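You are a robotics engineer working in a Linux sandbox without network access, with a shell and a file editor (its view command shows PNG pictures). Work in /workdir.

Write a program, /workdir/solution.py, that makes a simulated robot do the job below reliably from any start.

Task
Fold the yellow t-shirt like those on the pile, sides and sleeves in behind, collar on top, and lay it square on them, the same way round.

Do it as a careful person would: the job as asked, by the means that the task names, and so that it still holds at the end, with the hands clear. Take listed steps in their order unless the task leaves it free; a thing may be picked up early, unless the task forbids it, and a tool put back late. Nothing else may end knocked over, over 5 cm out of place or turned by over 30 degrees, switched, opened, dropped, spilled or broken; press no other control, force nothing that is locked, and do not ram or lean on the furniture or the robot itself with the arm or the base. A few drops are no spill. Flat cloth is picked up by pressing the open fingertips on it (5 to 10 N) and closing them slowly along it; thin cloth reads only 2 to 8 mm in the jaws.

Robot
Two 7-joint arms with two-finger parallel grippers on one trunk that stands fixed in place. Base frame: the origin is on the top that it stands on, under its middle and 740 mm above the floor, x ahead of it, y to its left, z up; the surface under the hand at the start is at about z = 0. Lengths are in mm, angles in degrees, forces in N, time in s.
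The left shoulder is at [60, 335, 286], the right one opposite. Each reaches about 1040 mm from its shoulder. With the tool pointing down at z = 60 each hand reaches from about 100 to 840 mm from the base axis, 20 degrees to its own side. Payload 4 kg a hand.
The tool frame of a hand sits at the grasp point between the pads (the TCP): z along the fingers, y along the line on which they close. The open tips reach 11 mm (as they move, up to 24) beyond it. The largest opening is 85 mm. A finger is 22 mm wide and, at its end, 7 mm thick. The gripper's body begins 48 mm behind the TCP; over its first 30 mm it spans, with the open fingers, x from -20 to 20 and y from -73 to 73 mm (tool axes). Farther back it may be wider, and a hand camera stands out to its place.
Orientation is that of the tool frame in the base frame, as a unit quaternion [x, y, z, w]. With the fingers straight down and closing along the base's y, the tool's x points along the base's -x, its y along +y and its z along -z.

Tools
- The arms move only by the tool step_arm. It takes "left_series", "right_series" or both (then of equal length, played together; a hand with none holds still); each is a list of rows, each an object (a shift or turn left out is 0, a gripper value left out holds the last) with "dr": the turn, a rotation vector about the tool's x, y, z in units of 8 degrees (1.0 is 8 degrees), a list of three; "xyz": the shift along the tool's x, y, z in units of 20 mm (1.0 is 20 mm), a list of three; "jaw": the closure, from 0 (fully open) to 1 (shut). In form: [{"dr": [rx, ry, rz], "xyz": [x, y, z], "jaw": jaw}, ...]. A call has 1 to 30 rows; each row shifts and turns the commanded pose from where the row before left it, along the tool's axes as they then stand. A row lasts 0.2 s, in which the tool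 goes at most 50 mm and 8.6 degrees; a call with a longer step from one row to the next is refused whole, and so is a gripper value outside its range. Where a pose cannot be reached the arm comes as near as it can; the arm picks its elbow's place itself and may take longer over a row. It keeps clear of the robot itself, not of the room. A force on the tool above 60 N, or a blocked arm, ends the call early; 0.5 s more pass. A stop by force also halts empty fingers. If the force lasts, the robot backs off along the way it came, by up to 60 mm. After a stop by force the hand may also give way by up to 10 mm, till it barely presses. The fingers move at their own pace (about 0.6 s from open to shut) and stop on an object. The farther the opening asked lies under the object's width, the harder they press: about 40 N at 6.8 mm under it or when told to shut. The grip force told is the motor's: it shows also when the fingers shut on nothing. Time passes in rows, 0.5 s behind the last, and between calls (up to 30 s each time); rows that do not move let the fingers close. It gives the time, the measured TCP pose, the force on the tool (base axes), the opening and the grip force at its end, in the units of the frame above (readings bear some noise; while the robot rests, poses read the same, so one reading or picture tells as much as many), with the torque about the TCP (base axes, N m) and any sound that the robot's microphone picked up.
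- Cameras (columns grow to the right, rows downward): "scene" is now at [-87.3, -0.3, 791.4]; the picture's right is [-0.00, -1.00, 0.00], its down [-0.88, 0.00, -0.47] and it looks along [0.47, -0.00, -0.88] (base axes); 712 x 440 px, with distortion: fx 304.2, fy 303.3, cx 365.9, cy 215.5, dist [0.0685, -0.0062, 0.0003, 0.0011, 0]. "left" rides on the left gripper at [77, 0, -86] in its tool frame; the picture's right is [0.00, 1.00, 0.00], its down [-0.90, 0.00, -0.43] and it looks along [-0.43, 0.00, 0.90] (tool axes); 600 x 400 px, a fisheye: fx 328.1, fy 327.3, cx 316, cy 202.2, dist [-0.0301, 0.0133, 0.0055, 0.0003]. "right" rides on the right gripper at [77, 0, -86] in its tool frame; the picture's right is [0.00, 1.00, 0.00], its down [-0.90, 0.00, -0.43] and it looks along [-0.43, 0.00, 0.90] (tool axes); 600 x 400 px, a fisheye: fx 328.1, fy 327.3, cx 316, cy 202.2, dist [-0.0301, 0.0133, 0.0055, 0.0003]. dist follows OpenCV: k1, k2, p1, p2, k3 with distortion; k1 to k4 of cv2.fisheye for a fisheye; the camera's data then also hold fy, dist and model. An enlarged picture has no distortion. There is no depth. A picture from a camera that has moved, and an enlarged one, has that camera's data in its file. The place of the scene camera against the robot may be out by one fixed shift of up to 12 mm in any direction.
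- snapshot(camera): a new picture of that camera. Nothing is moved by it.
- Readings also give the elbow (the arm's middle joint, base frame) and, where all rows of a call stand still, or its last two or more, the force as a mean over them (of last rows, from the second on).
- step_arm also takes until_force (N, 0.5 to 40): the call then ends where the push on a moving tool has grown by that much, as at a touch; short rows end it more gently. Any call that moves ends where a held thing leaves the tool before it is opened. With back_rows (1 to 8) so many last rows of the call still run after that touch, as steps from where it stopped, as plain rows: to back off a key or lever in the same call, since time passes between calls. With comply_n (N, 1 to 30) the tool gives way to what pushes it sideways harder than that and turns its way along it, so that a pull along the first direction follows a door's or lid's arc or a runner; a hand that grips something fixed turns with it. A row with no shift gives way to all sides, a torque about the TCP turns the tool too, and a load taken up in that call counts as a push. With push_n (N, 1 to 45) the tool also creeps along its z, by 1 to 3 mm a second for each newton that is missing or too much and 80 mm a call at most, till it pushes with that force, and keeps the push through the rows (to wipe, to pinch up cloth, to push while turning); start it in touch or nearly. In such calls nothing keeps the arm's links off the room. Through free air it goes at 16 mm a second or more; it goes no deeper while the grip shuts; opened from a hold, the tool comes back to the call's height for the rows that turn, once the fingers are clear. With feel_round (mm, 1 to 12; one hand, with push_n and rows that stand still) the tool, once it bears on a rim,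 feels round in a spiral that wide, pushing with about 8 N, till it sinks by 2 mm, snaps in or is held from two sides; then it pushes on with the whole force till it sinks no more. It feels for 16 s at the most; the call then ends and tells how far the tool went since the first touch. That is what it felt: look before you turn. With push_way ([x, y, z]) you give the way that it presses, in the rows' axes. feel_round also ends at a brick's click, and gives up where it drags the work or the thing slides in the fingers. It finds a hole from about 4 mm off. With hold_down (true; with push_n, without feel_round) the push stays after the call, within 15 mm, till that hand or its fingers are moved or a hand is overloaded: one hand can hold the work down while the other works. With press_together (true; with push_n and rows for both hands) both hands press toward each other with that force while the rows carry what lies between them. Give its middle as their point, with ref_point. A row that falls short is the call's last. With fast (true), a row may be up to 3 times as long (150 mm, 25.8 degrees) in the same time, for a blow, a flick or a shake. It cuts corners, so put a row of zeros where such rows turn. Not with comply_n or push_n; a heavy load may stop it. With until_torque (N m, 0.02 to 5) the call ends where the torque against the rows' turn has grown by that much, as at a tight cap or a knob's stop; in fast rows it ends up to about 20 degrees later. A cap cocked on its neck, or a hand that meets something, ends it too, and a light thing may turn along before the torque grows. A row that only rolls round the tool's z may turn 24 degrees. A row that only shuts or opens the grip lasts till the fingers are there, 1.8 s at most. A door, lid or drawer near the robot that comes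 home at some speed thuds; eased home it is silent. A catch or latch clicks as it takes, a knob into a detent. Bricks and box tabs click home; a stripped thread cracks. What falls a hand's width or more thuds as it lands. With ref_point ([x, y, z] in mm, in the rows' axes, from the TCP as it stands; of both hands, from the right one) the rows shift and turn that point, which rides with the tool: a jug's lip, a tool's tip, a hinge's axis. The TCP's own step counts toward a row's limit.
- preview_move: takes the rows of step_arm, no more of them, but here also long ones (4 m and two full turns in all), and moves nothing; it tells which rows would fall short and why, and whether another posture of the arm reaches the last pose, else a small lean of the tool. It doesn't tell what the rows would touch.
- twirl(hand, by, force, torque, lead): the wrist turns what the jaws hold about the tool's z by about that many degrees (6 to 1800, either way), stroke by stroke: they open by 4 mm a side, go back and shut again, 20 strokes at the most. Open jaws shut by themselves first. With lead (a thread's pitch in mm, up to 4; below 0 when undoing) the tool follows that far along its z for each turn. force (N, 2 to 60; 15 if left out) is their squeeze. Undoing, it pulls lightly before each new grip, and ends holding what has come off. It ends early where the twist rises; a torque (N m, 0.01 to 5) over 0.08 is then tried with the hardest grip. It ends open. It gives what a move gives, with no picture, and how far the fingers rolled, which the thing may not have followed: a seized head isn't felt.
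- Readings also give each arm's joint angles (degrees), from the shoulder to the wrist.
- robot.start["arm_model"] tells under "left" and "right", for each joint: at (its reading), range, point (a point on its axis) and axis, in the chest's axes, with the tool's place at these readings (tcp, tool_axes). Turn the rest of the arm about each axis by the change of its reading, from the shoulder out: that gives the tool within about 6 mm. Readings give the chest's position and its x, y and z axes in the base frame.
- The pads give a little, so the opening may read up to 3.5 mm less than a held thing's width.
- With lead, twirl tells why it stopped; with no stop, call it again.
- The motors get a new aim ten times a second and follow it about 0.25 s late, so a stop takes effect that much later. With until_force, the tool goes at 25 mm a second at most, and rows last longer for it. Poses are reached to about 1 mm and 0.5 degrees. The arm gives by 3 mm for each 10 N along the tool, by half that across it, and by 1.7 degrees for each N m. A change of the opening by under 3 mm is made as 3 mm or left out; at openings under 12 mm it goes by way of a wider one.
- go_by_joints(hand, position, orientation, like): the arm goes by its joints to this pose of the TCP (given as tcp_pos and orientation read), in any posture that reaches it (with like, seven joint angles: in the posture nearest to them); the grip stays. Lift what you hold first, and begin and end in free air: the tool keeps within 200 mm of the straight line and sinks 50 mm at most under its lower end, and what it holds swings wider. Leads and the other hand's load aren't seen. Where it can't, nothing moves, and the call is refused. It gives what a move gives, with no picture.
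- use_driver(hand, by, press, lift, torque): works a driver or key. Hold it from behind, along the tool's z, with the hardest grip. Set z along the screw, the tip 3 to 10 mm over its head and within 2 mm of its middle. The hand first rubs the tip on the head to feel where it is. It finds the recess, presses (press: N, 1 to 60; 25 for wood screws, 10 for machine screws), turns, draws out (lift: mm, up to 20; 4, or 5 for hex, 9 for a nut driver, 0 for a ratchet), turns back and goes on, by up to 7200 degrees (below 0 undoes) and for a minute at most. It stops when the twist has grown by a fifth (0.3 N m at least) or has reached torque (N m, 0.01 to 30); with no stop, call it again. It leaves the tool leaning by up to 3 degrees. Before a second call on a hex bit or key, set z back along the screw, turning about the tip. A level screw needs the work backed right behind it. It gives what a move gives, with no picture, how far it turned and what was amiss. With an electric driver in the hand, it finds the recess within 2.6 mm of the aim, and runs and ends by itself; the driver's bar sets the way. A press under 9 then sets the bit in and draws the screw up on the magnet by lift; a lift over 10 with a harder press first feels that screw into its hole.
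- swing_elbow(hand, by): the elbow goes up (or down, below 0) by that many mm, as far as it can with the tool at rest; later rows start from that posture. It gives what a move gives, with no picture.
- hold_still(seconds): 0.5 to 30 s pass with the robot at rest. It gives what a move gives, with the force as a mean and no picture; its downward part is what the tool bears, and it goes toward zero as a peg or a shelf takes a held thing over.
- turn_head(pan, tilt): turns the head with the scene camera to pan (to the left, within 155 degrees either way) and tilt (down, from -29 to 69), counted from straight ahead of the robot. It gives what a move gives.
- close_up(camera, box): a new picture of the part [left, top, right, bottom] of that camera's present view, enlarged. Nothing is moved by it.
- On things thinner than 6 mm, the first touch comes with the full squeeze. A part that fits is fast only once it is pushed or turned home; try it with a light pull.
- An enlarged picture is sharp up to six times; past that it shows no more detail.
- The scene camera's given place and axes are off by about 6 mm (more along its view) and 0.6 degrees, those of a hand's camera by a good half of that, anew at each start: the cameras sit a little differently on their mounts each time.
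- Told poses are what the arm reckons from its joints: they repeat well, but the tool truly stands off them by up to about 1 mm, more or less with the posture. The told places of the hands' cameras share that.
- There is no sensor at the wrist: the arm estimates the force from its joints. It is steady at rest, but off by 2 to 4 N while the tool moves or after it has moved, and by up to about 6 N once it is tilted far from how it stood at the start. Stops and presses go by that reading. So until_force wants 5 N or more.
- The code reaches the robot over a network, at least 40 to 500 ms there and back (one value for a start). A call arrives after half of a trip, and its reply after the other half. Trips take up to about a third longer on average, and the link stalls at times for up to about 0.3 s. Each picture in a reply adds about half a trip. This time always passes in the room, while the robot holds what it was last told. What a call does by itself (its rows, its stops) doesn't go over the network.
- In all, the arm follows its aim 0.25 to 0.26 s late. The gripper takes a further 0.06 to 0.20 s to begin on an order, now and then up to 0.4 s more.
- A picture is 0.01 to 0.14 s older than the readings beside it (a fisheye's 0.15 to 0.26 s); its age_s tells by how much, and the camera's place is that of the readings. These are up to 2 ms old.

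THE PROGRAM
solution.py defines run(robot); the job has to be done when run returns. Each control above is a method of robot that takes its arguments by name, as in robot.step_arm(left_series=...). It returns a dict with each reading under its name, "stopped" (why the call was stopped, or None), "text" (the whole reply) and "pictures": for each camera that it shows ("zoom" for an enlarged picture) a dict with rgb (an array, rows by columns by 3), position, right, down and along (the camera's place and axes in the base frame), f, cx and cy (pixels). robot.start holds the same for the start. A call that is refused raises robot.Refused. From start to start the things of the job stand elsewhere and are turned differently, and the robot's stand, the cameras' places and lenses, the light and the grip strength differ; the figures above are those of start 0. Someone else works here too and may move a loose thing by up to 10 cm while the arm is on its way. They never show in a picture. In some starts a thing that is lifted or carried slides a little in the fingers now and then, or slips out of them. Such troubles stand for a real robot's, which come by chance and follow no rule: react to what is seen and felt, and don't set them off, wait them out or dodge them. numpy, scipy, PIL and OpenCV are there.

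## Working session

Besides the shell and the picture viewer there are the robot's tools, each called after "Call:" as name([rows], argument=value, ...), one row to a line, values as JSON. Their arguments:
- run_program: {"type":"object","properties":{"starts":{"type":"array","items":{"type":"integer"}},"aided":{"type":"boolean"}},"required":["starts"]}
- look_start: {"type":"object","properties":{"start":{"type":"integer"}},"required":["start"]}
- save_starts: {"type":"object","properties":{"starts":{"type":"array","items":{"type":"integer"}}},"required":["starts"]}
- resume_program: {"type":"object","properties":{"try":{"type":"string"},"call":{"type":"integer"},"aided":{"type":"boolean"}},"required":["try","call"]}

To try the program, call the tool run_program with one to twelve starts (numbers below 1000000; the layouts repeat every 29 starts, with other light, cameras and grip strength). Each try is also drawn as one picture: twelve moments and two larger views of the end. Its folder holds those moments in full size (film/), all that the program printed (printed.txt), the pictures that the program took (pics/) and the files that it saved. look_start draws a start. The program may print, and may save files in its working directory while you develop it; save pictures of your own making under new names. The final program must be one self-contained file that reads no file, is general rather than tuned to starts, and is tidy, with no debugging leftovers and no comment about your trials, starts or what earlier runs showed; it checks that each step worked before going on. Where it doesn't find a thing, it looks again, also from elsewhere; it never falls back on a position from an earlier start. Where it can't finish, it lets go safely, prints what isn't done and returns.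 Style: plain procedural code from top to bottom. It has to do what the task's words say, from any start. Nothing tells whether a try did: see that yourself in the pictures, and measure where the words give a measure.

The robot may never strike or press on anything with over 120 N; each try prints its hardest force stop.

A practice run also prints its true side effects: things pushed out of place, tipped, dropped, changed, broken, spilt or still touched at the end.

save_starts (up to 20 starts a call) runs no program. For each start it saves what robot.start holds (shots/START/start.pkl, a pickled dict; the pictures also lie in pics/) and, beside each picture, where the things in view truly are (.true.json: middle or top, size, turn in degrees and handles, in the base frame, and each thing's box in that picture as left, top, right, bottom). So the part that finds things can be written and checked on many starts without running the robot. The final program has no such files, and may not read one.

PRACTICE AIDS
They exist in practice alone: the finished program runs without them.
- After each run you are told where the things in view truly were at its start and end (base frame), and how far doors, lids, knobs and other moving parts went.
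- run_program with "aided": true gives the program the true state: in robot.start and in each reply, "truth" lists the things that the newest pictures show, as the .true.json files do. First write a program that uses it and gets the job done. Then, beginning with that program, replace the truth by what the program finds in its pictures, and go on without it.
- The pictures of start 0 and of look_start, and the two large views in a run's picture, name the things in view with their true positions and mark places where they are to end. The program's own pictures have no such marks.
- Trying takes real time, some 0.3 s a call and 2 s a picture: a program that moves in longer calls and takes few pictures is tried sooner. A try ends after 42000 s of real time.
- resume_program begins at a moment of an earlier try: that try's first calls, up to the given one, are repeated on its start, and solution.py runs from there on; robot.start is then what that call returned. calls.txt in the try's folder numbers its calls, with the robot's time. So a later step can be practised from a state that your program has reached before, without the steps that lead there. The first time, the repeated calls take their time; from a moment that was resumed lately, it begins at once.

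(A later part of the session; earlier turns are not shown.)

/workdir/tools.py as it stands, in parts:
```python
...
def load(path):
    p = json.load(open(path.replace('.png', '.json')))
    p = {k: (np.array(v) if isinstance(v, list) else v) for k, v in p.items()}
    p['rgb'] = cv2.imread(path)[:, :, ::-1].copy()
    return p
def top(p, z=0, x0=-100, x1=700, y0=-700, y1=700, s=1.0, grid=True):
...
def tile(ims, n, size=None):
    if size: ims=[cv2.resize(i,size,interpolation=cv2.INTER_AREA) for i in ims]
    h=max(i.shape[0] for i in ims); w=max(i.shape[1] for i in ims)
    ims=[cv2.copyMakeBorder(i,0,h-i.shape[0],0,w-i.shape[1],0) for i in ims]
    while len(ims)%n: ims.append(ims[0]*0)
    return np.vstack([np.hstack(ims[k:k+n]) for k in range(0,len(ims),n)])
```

View /workdir/v/b.jpg

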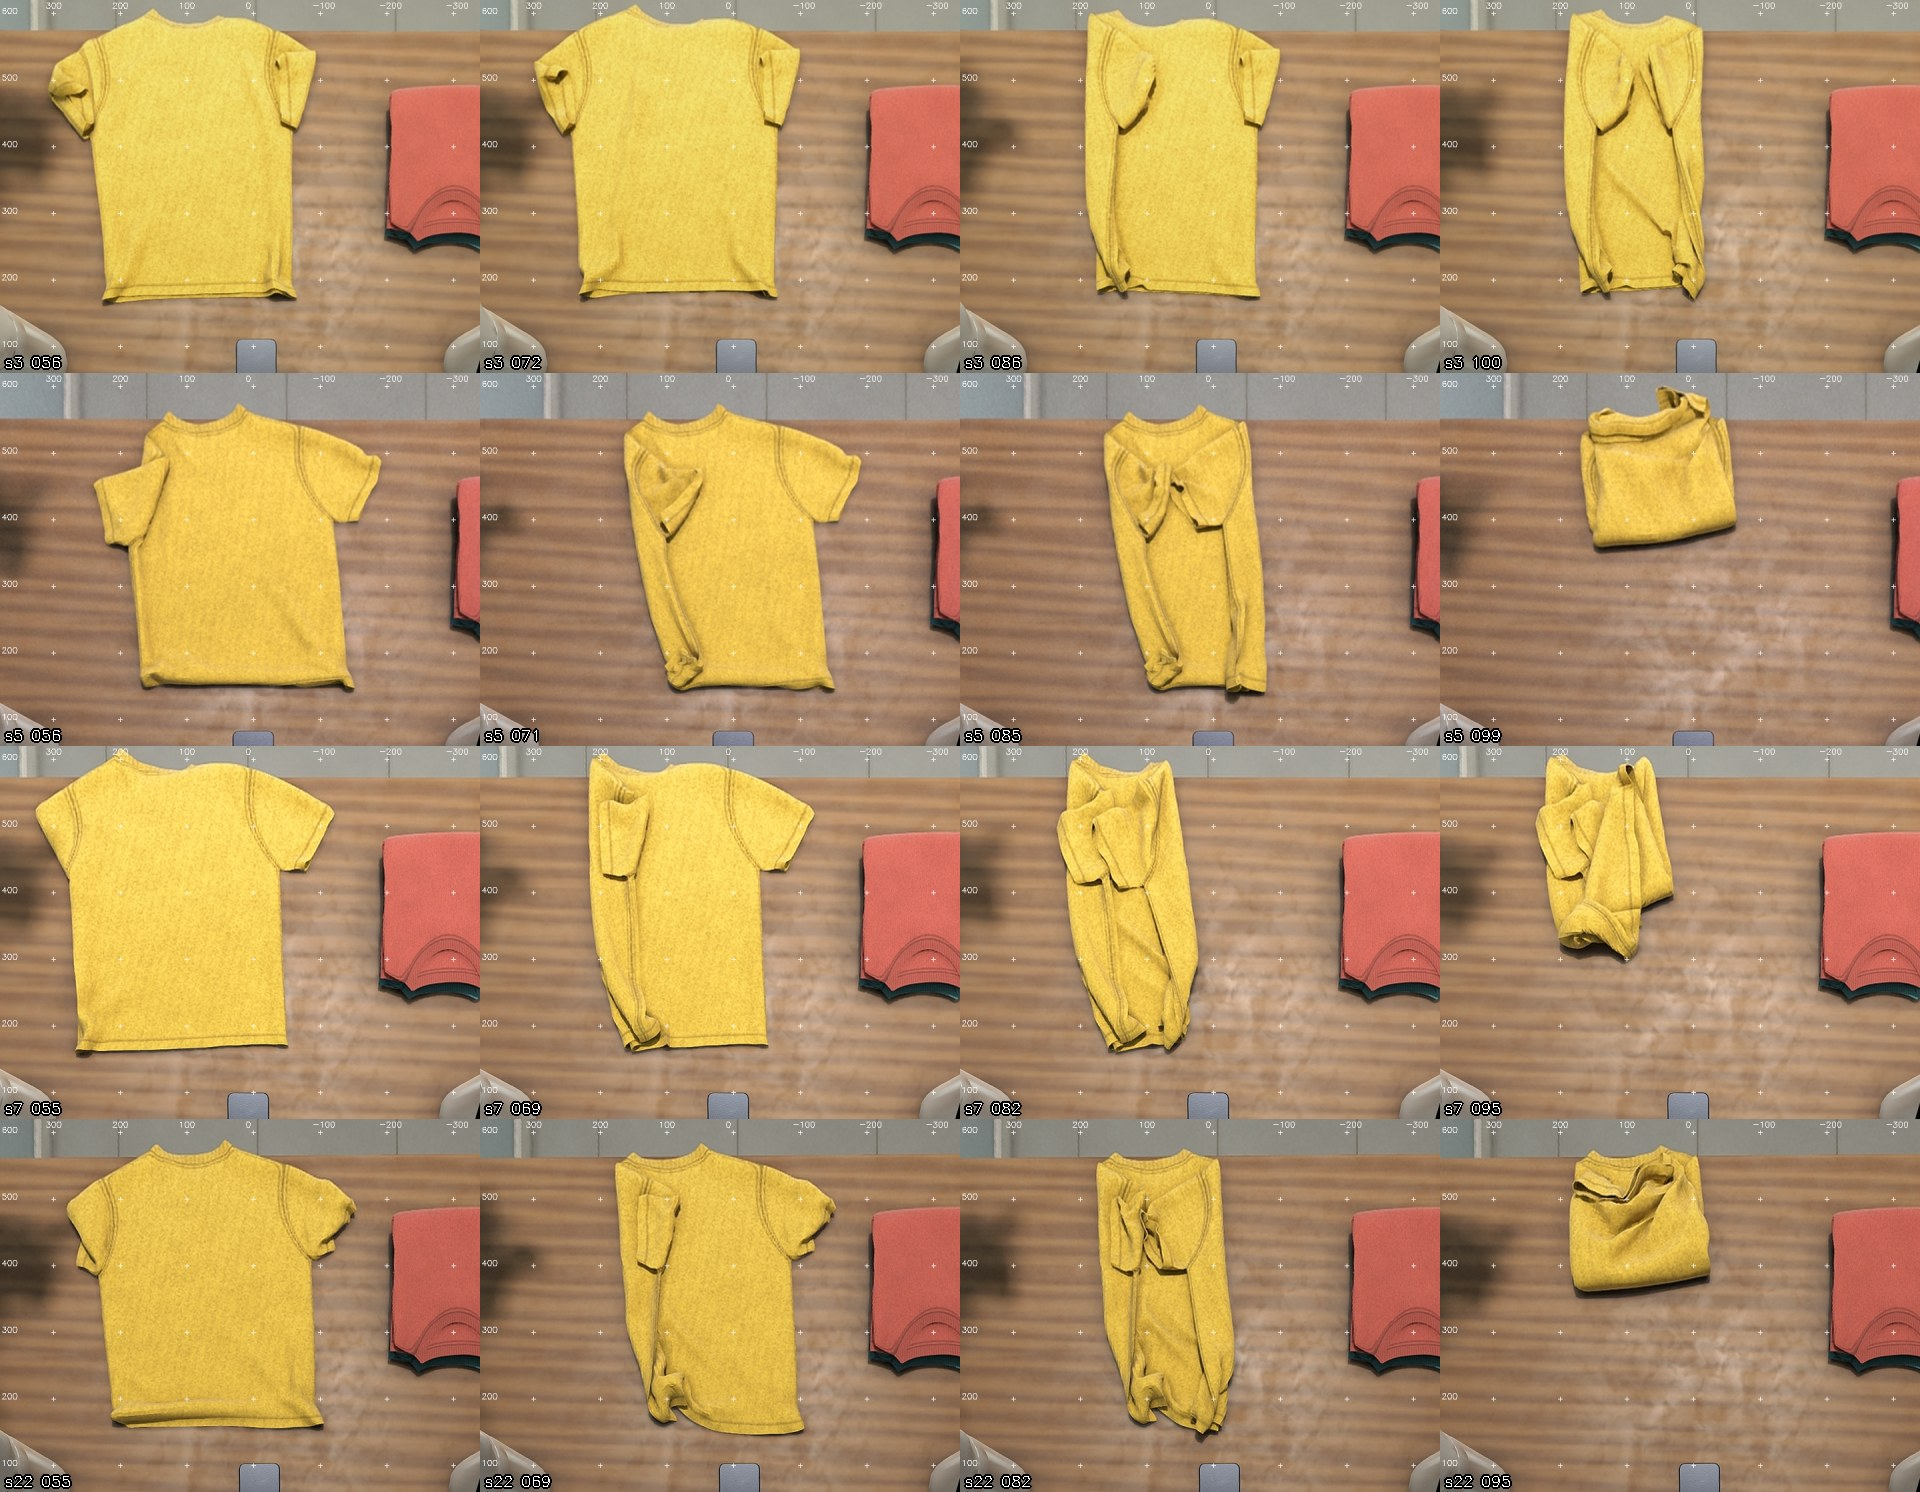

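View /workdir/v/a.jpg

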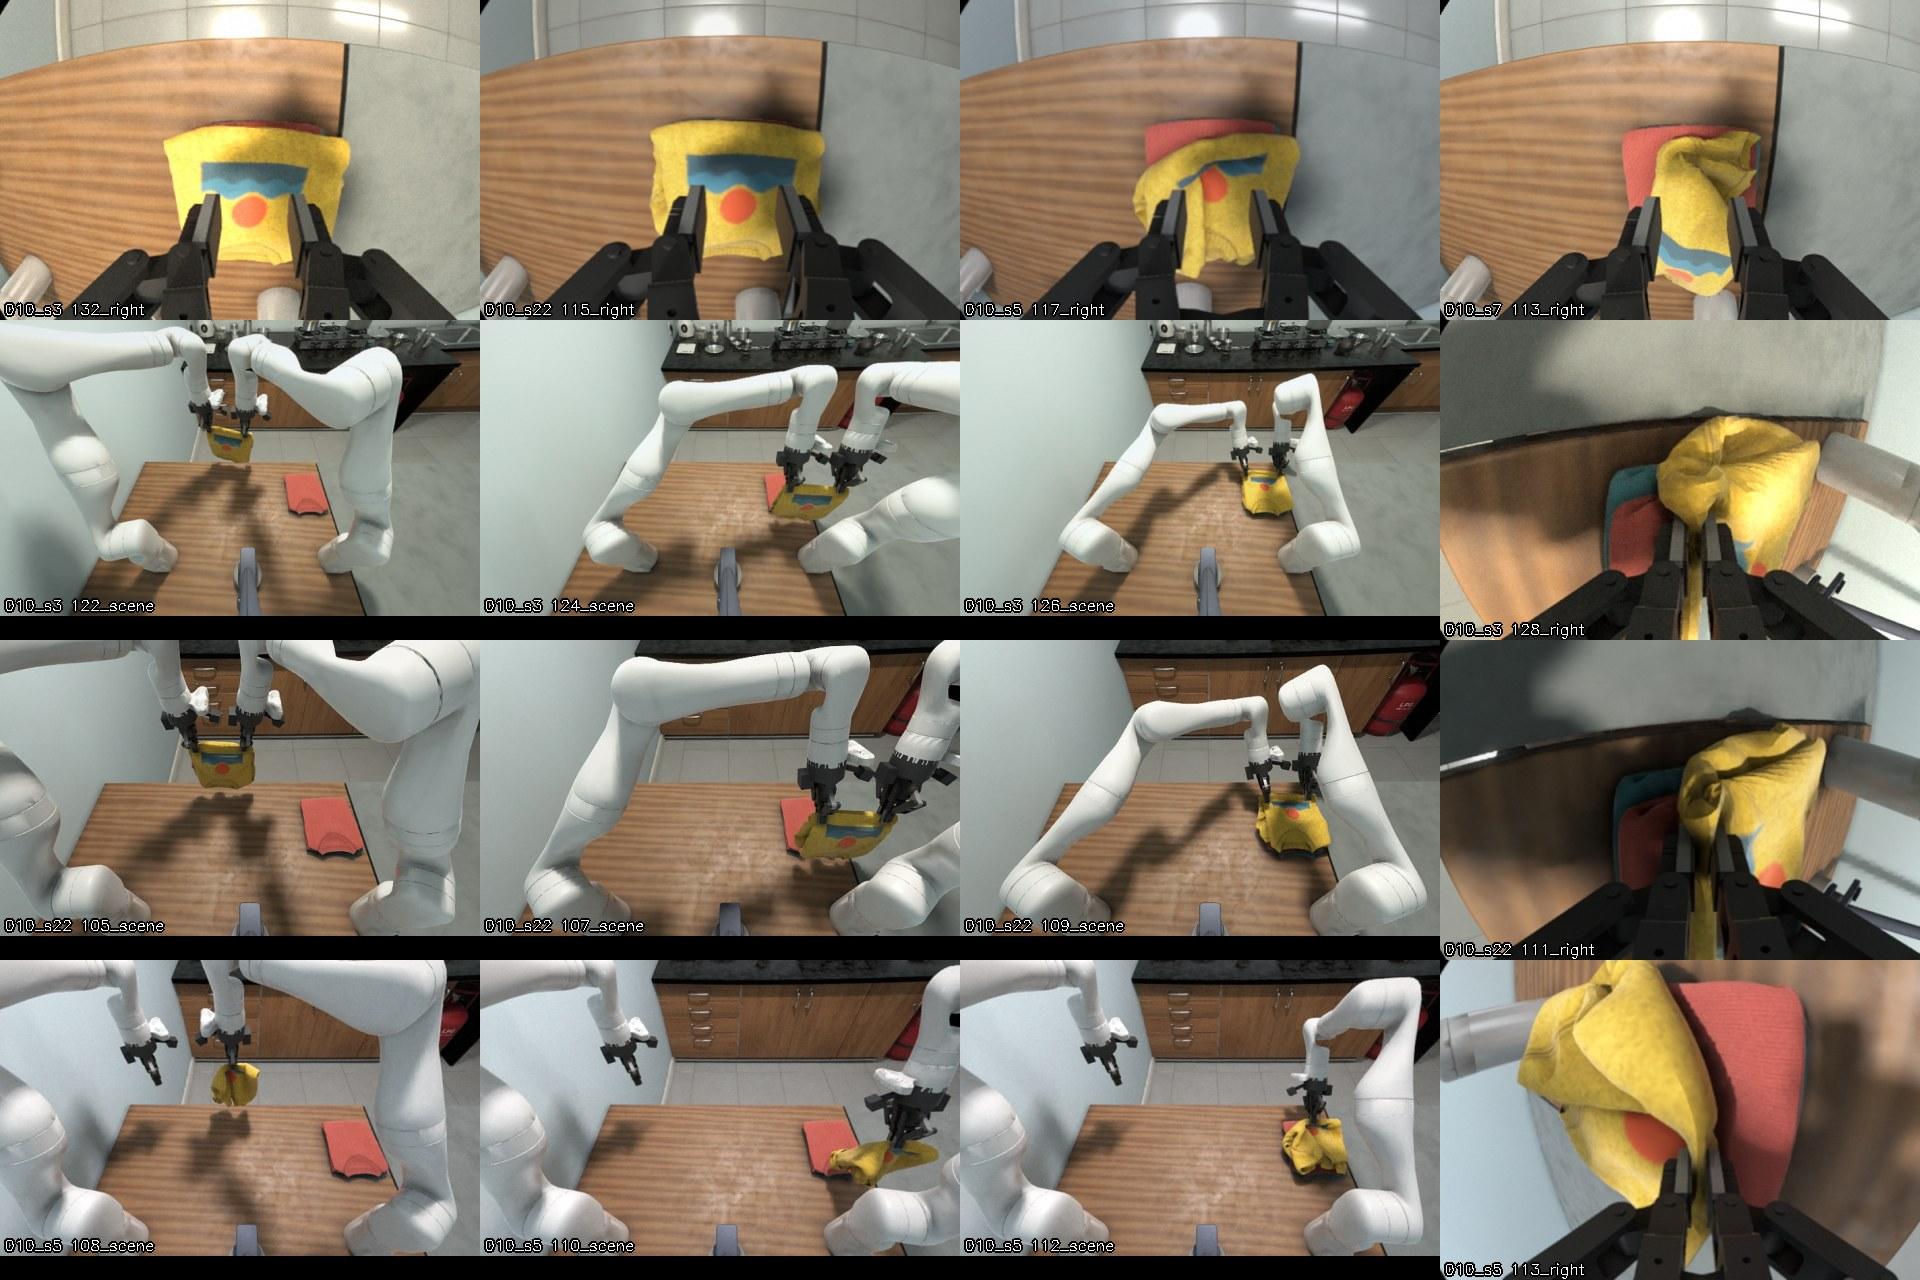

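```bash
cd /workdir; sed -E 's/np.float64//g; s/array//g' runs/010_start3/log.txt | grep -v -E "T folded|option|edges" | cut -c1-330 | tail -95
```

```text
     right [166, -49, 34, 46, 0, 0] F [-0.2, -0.6, -2.0] gap 3.3 elb [93, -112, 644] J [83, 31, 18, 134, -31, 18, 8]
[lifted] t=149.5 real=3025 stop=
     left [470, 211, 480, -90, 4, 0] F [0.9, -1.7, -2.5] gap 3.5 elb [186, 347, 687] J [-5, 18, -35, 56, 12, 106, 65]
     right [470, -55, 480, 90, 6, 4] F [-1.9, 1.4, 0.5] gap 3.3 elb [171, -194, 668] J [53, 24, 40, 48, -18, 106, 66]
sag 14.0 span 266
[laid] t=157.8 real=3156 stop=
     left [173, 211, 38, -55, -12, 12] F [1.2, -0.8, -1.4] gap 3.5 elb [241, 203, 644] J [37, 32, -12, 142, 13, 25, -6]
     right [173, -55, 38, 55, 0, 0] F [1.2, 0.9, 1.1] gap 3.3 elb [41, -90, 631] J [96, 34, 39, 135, -52, 27, 42]
  elbow right [222.0, -230.0, 660.9] 27
  elbow now [193.0, -301.9, 683.9] 164.4 [-1.3 -0.1  0.8]
[clear] t=164.4 real=3194 stop=
     left [470, 290, 260, -55, 0, 0] F [-0.5, -1.1, -1.9] gap 49.9 elb [181, 330, 689] J [3, 17, -3, 96, 1, 68, 49]
     right [470, -400, 260, 55, 0, 0] F [-1.3, -0.2, 0.3] gap 49.9 elb [193, -302, 684] J [14, 18, 33, 96, -11, 69, 76]
     T yellow t-shi {'centre': [387.0, 94.0, 4.0], 'corners': [[528.0, -90.0, 3.0], [507.0, 296.0, 6.0], [159.0, 233.0, 15.0], [158.0, -62.0, 7.0]], 'top_z': 25.0, 'own_corners': [[158.0, -62.0, 7.0], [159.0, 233.0, 15.0], [489.0, 266.0, 24.0], [515.0, -46.0, 20.0]], 'lies_open': 0.88, 'neck': [579.0, 103.0, -13.0]}
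  flat? {'origin': ([162. ,  85.6]), 'axis': ([1., 0.]), 'width': (294.0171631174974), 'length': (420.6240070301392)} 0.96 sleeves [(0.6), (0.33)]
side 1 [194.8 345.2] [126.3   8.4] {'left': ([505.2, 284. ,  25. ,   0.6,   0. ,   0. ]), 'right': ([167. , 216. ,  25. , -44.4,  -3.6,   3.5])} 21.872266144612652
  elbow right [13.1, -16.1, 562.0] 29
  elbow now [64.8, -34.0, 585.0] 172.0 [0.5 0.8 0.2]
  register left [-1.  3.] 0.87
  register right [1. 3.] 0.96
[pressed] t=174.6 real=3232 stop=
     left [504, 287, 23, 1, 0, 0] F [-2.2, 1.0, 5.2] gap 40.5 elb [337, 289, 600] J [10, 42, 7, 106, -8, 33, 2]
     right [166, 221, 24, -44, -4, 3] F [-0.7, 1.4, 4.1] gap 40.0 elb [76, 1, 546] J [88, 52, 21, 85, -29, 47, -100]
[pinched] t=176.8 real=3278 stop=
     left [504, 269, 35, 1, 0, 0] F [0.4, -0.8, -4.9] gap 3.3 elb [328, 277, 606] J [12, 40, 7, 106, -8, 34, -1]
     right [166, 221, 36, -44, -4, 3] F [-0.8, 1.8, -0.3] gap 2.9 elb [72, -4, 552] J [89, 50, 22, 85, -28, 48, -100]
[over] t=181.8 real=3434 stop=
     left [506, 92, 34, 1, 0, 35] F [1.3, 0.4, -0.2] gap 3.3 elb [287, 32, 477] J [54, 63, 23, 69, 7, 74, -42]
     right [166, 131, 34, 46, 0, 35] F [-1.3, 0.4, 0.8] gap 2.9 elb [233, -96, 590] J [55, 44, -19, 134, 2, -28, -22]
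[clear] t=188.7 real=3514 stop=
     left [470, 290, 260, 1, 0, 0] F [0.8, -2.2, -0.4] gap 30.4 elb [178, 291, 688] J [21, 17, 21, 96, -6, 68, 0]
     right [470, -400, 260, 46, 0, 0] F [-0.7, 0.8, 1.2] gap 29.7 elb [180, -363, 688] J [-13, 17, -4, 95, 1, 68, 55]
     T yellow t-shi {'centre': [387.0, 73.0, 6.0], 'corners': [[577.0, 186.0, 6.0], [166.0, 177.0, 10.0], [159.0, -67.0, 8.0], [528.0, -90.0, 3.0]], 'top_z': 37.0, 'own_corners': [[159.0, -67.0, 8.0], [162.0, 137.0, 17.0], [486.0, 101.0, 7.0], [515.0, -46.0, 20.0]], 'lies_open': 0.71, 'neck': [577.0, 103.0, -16.0]}
side -1 [169.2 347.2] [131.7   5.7] {'left': ([167. , -50. ,  25. ,  45.6,  -3.5,  -3.6]), 'right': ([510.8, -80. ,  25. ,   0.6,   0. ,   0. ])} 13.924999999999997
  register left [2. 4.] 0.97
  register right [-5. -1.] 0.96
[pressed] t=196.4 real=3547 stop=
     left [167, -48, 24, 46, -3, -4] F [0.5, -2.1, 0.8] gap 40.5 elb [133, 86, 621] J [75, 37, 6, 119, -22, 23, -95]
     right [506, -81, 23, 1, 0, 0] F [-0.2, 0.1, 8.8] gap 40.0 elb [327, -181, 575] J [30, 47, 2, 93, -2, 40, -27]
[pinched] t=199.3 real=3617 stop=
     left [167, -48, 35, 46, -3, -4] F [0.1, -0.2, -3.1] gap 4.0 elb [126, 93, 627] J [76, 36, 7, 119, -22, 25, -96]
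     right [506, -63, 36, 1, 0, 0] F [-0.6, 0.3, 0.3] gap 3.3 elb [322, -173, 575] J [32, 46, 2, 90, -3, 43, -28]
[over] t=204.2 real=3742 stop=
     left [171, 47, 36, -44, -16, -21] F [0.2, -3.4, -1.0] gap 4.0 elb [344, 273, 591] J [13, 44, -40, 141, 25, 0, -23]
     right [503, 61, 35, 1, 4, -29] F [-1.2, 0.5, 0.9] gap 3.3 elb [284, -3, 426] J [56, 70, 14, 43, 8, 87, -51]
  elbow left [226.2, 475.0, 644.1] 45
  elbow now [187.9, 368.0, 684.8] 213.4 [-0.1  0.3 -0.6]
[clear] t=213.4 real=3856 stop=
     left [470, 290, 260, -44, 0, 0] F [1.0, 0.4, -1.6] gap 29.9 elb [188, 368, 685] J [-14, 19, -26, 95, 9, 68, 30]
     right [470, -400, 260, 1, 0, 0] F [-0.4, 2.4, 1.0] gap 29.9 elb [184, -333, 688] J [1, 17, 15, 96, -5, 68, 15]
     T yellow t-shi {'centre': [384.0, 90.0, 9.0], 'corners': [[556.0, -7.0, 9.0], [576.0, 182.0, 7.0], [164.0, 171.0, 9.0], [154.0, 2.0, 2.0]], 'top_z': 37.0, 'own_corners': [[154.0, 2.0, 2.0], [161.0, 132.0, 18.0], [483.0, 102.0, 8.0], [506.0, 77.0, 8.0]], 'lies_open': 0.55, 'neck': [576.0, 98.0, -11.0]}
strip {'origin': ([164.7,  87.9]), 'axis': ([1., 0.]), 'width': (198.09344658651577), 'length': (412.388783035982)}
up {'left': ([178. , 167.2,  25. , -88.8,  -0.2,  10. ]), 'right': ([181.4,   9.2,  25. , -88.8,  -0.2,  10. ])} 62.28736443847278
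  elbow right [-6.0, -142.0, 657.0] 23
  elbow now [50.9, -169.9, 675.1] 219.8 [-0.1  1.3 -0.8]
  register left [ 8. -3.] 0.9
  register right [2. 0.] 0.95
[pressed] t=222.5 real=3916 stop=
     left [185, 167, 26, -89, 4, 10] F [0.7, -0.8, 2.1] gap 40.0 elb [217, 160, 637] J [49, 34, -20, 144, 57, 22, -34]
     right [182, 12, 26, -89, 4, 10] F [-1.7, -0.4, 6.4] gap 40.5 elb [128, -106, 636] J [74, 34, 5, 133, -48, 4, -112]
[pinched] t=225.4 real=4058 stop=
     left [203, 167, 38, -89, 4, 10] F [-1.0, -1.5, -3.0] gap 3.5 elb [227, 185, 644] J [42, 32, -23, 142, 53, 25, -27]
     right [200, 12, 39, -89, 4, 10] F [-0.7, 1.6, 0.9] gap 4.8 elb [124, -116, 642] J [75, 32, 10, 132, -46, 8, -111]
[over] t=229.3 real=4245 stop=
     left [564, 179, 40, -89, -33, -1] F [-1.4, -0.9, -1.4] gap 3.3 elb [467, 323, 392] J [2, 76, -38, 40, 24, 102, 63]
     right [557, 21, 42, -89, -21, 7] F [-1.8, 0.1, 1.0] gap 4.8 elb [395, -127, 439] J [32, 68, 16, 44, -30, 87, -106]
[clear] t=235.1 real=4446 stop=
     left [470, 290, 260, -60, 0, 0] F [0.2, -1.2, -3.5] gap 30.4 elb [196, 402, 677] J [-25, 22, -43, 95, 16, 70, 39]
     right [470, -400, 260, -60, 0, 0] F [-0.1, 1.2, -0.7] gap 29.7 elb [186, -319, 687] J [8, 17, 24, 96, -8, 68, -42]
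     T yellow t-shi {'centre': [486.0, 91.0, 12.0], 'corners': [[589.0, 181.0, -5.0], [410.0, 205.0, 10.0], [385.0, -2.0, 15.0], [556.0, -25.0, 31.0]], 'top_z': 44.0, 'own_corners': [[553.0, 3.0, 44.0], [607.0, 138.0, -4.0], [499.0, 102.0, 6.0], [520.0, 77.0, 6.0]], 'lies_open': 0.3, 'neck': [579.0, 95.0, -26.0]}
bundle {'origin': ([387.2, 105.7]), 'axis': ([ 1. , -0.2]), 'width': (217.315023500362), 'length': (207.61976507133573)}
pile {'origin': ([ 449.9, -277.5]), 'axis': ([-1., -0.]), 'width': (177.74961593579366), 'length': (216.7591128606949)} by hand None [([-19.,  -2.]), ([-21.,  -1.]), ([-20.,   3.]), ([-11.,   4.]), ([-18.5,   4. ]), ([-17.,   7.])]
stack {'left': ([416.9, 182.4,  25. , -99.9,   0. ,   0. ]), 'right': ([389.1,  23.5,  25. , -94.9,   0.4,   5. ])} 40.83291341123435
  register left [6. 1.] 0.98
  register right [1. 1.] 0.97
[pressed] t=243.6 real=4496 stop=
     left [419, 184, 26, -100, 10, -2] F [2.0, -0.8, 4.1] gap 44.4 elb [310, 296, 623] J [9, 37, -20, 127, 63, 16, 15]
     right [387, 29, 27, -95, 10, 3] F [-0.8, 1.0, 4.2] gap 44.9 elb [189, -78, 597] J [64, 42, 18, 109, -17, 22, -131]
[pinched] t=245.8 real=4581 stop=
     left [439, 181, 38, -100, 10, -2] F [-0.4, -0.8, -2.8] gap 8.4 elb [314, 317, 621] J [4, 38, -26, 123, 58, 21, 22]
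     right [406, 26, 39, -95, 10, 3] F [-1.8, -0.6, 0.8] gap 6.4 elb [198, -87, 600] J [62, 41, 19, 107, -16, 24, -129]
[up] t=248.2 real=4646 stop=
     left [515, 167, 301, -100, 5, -1] F [1.0, -0.2, -1.2] gap 8.4 elb [256, 380, 655] J [-12, 29, -52, 81, 26, 77, 58]
     right [482, 14, 301, -95, 5, 2] F [-2.0, 0.8, 0.3] gap 6.4 elb [190, -163, 650] J [54, 30, 24, 70, -10, 77, -126]
[across] t=253.1 real=4765 stop=
     left [220, -203, 301, -88, -22, -1] F [-0.6, -2.4, -3.4] gap 7.9 elb [285, 109, 565] J [46, 49, -47, 48, 12, 96, 7]
     right [224, -364, 301, -83, -22, -1] F [-0.7, 2.7, 0.0] gap 5.9 elb [49, -344, 706] J [29, -3, 34, 115, 4, 89, -79]
[stacked] t=256.8 real=4923 stop=
     left [429, -192, 84, -88, -28, -15] F [-2.8, -5.4, -2.5] gap 7.9 elb [420, 154, 413] J [27, 73, -48, 44, 15, 80, 36]
     right [438, -359, 82, -83, -40, -1] F [-0.3, 2.4, 1.2] gap 5.9 elb [407, -256, 511] J [13, 57, 30, 78, -15, 90, -64]
[clear] t=262.6 real=5039 stop=
     left [470, 290, 260, -60, 0, 0] F [-0.1, -1.8, -2.0] gap 34.1 elb [196, 402, 678] J [-25, 22, -42, 95, 15, 70, 39]
     right [470, -400, 260, -60, 0, 0] F [-0.8, 2.2, 1.4] gap 34.1 elb [190, -309, 686] J [12, 18, 29, 96, -9, 68, -40]
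     T yellow t-shi {'centre': [354.0, -283.0, 52.0], 'corners': [[446.0, -172.0, 62.0], [247.0, -180.0, 46.0], [255.0, -385.0, 44.0], [439.0, -390.0, 50.0]], 'top_z': 77.0, 'own_corners': [[300.0, -371.0, 43.0], [259.0, -187.0, 34.0], [333.0, -269.0, 66.0], [300.0, -324.0, 60.0]], 'lies_open': 0.33, 'neck': [238.0, -258.0, 43.0
     T yellow t-shi {'centre': [354.0, -283.0, 52.0], 'corners': [[446.0, -172.0, 62.0], [247.0, -180.0, 46.0], [255.0, -385.0, 44.0], [439.0, -390.0, 50.0]], 'top_z': 77.0, 'own_corners': [[300.0, -371.0, 43.0], [259.0, -187.0, 34.0], [333.0, -269.0, 66.0], [300.0, -324.0, 60.0]], 'lies_open': 0.33, 'neck': [238.0, -258.0, 43.0
```

```bash
cd /workdir; python - <<'E'
from tools import *
ims=[]
for s in (3,22):
    fs=sorted(glob.glob(f'runs/010_start{s}/pics/*zoom.png'))
    ims.append(top(load(fs[-2]),z=15,x0=300,x1=620,y0=-70,y1=250,s=2))
    ims.append(top(load(fs[-1]),z=55,x0=180,x1=500,y0=-440,y1=-120,s=2))
    ims.append(top(load(sorted(glob.glob(f'runs/010_start{s}/pics/*right.png'))[-1]),z=55,x0=180,x1=500,y0=-440,y1=-120,s=2))
cv2.imwrite('v/a.jpg',tile(ims,3))
E
```

```text
(no output)
```

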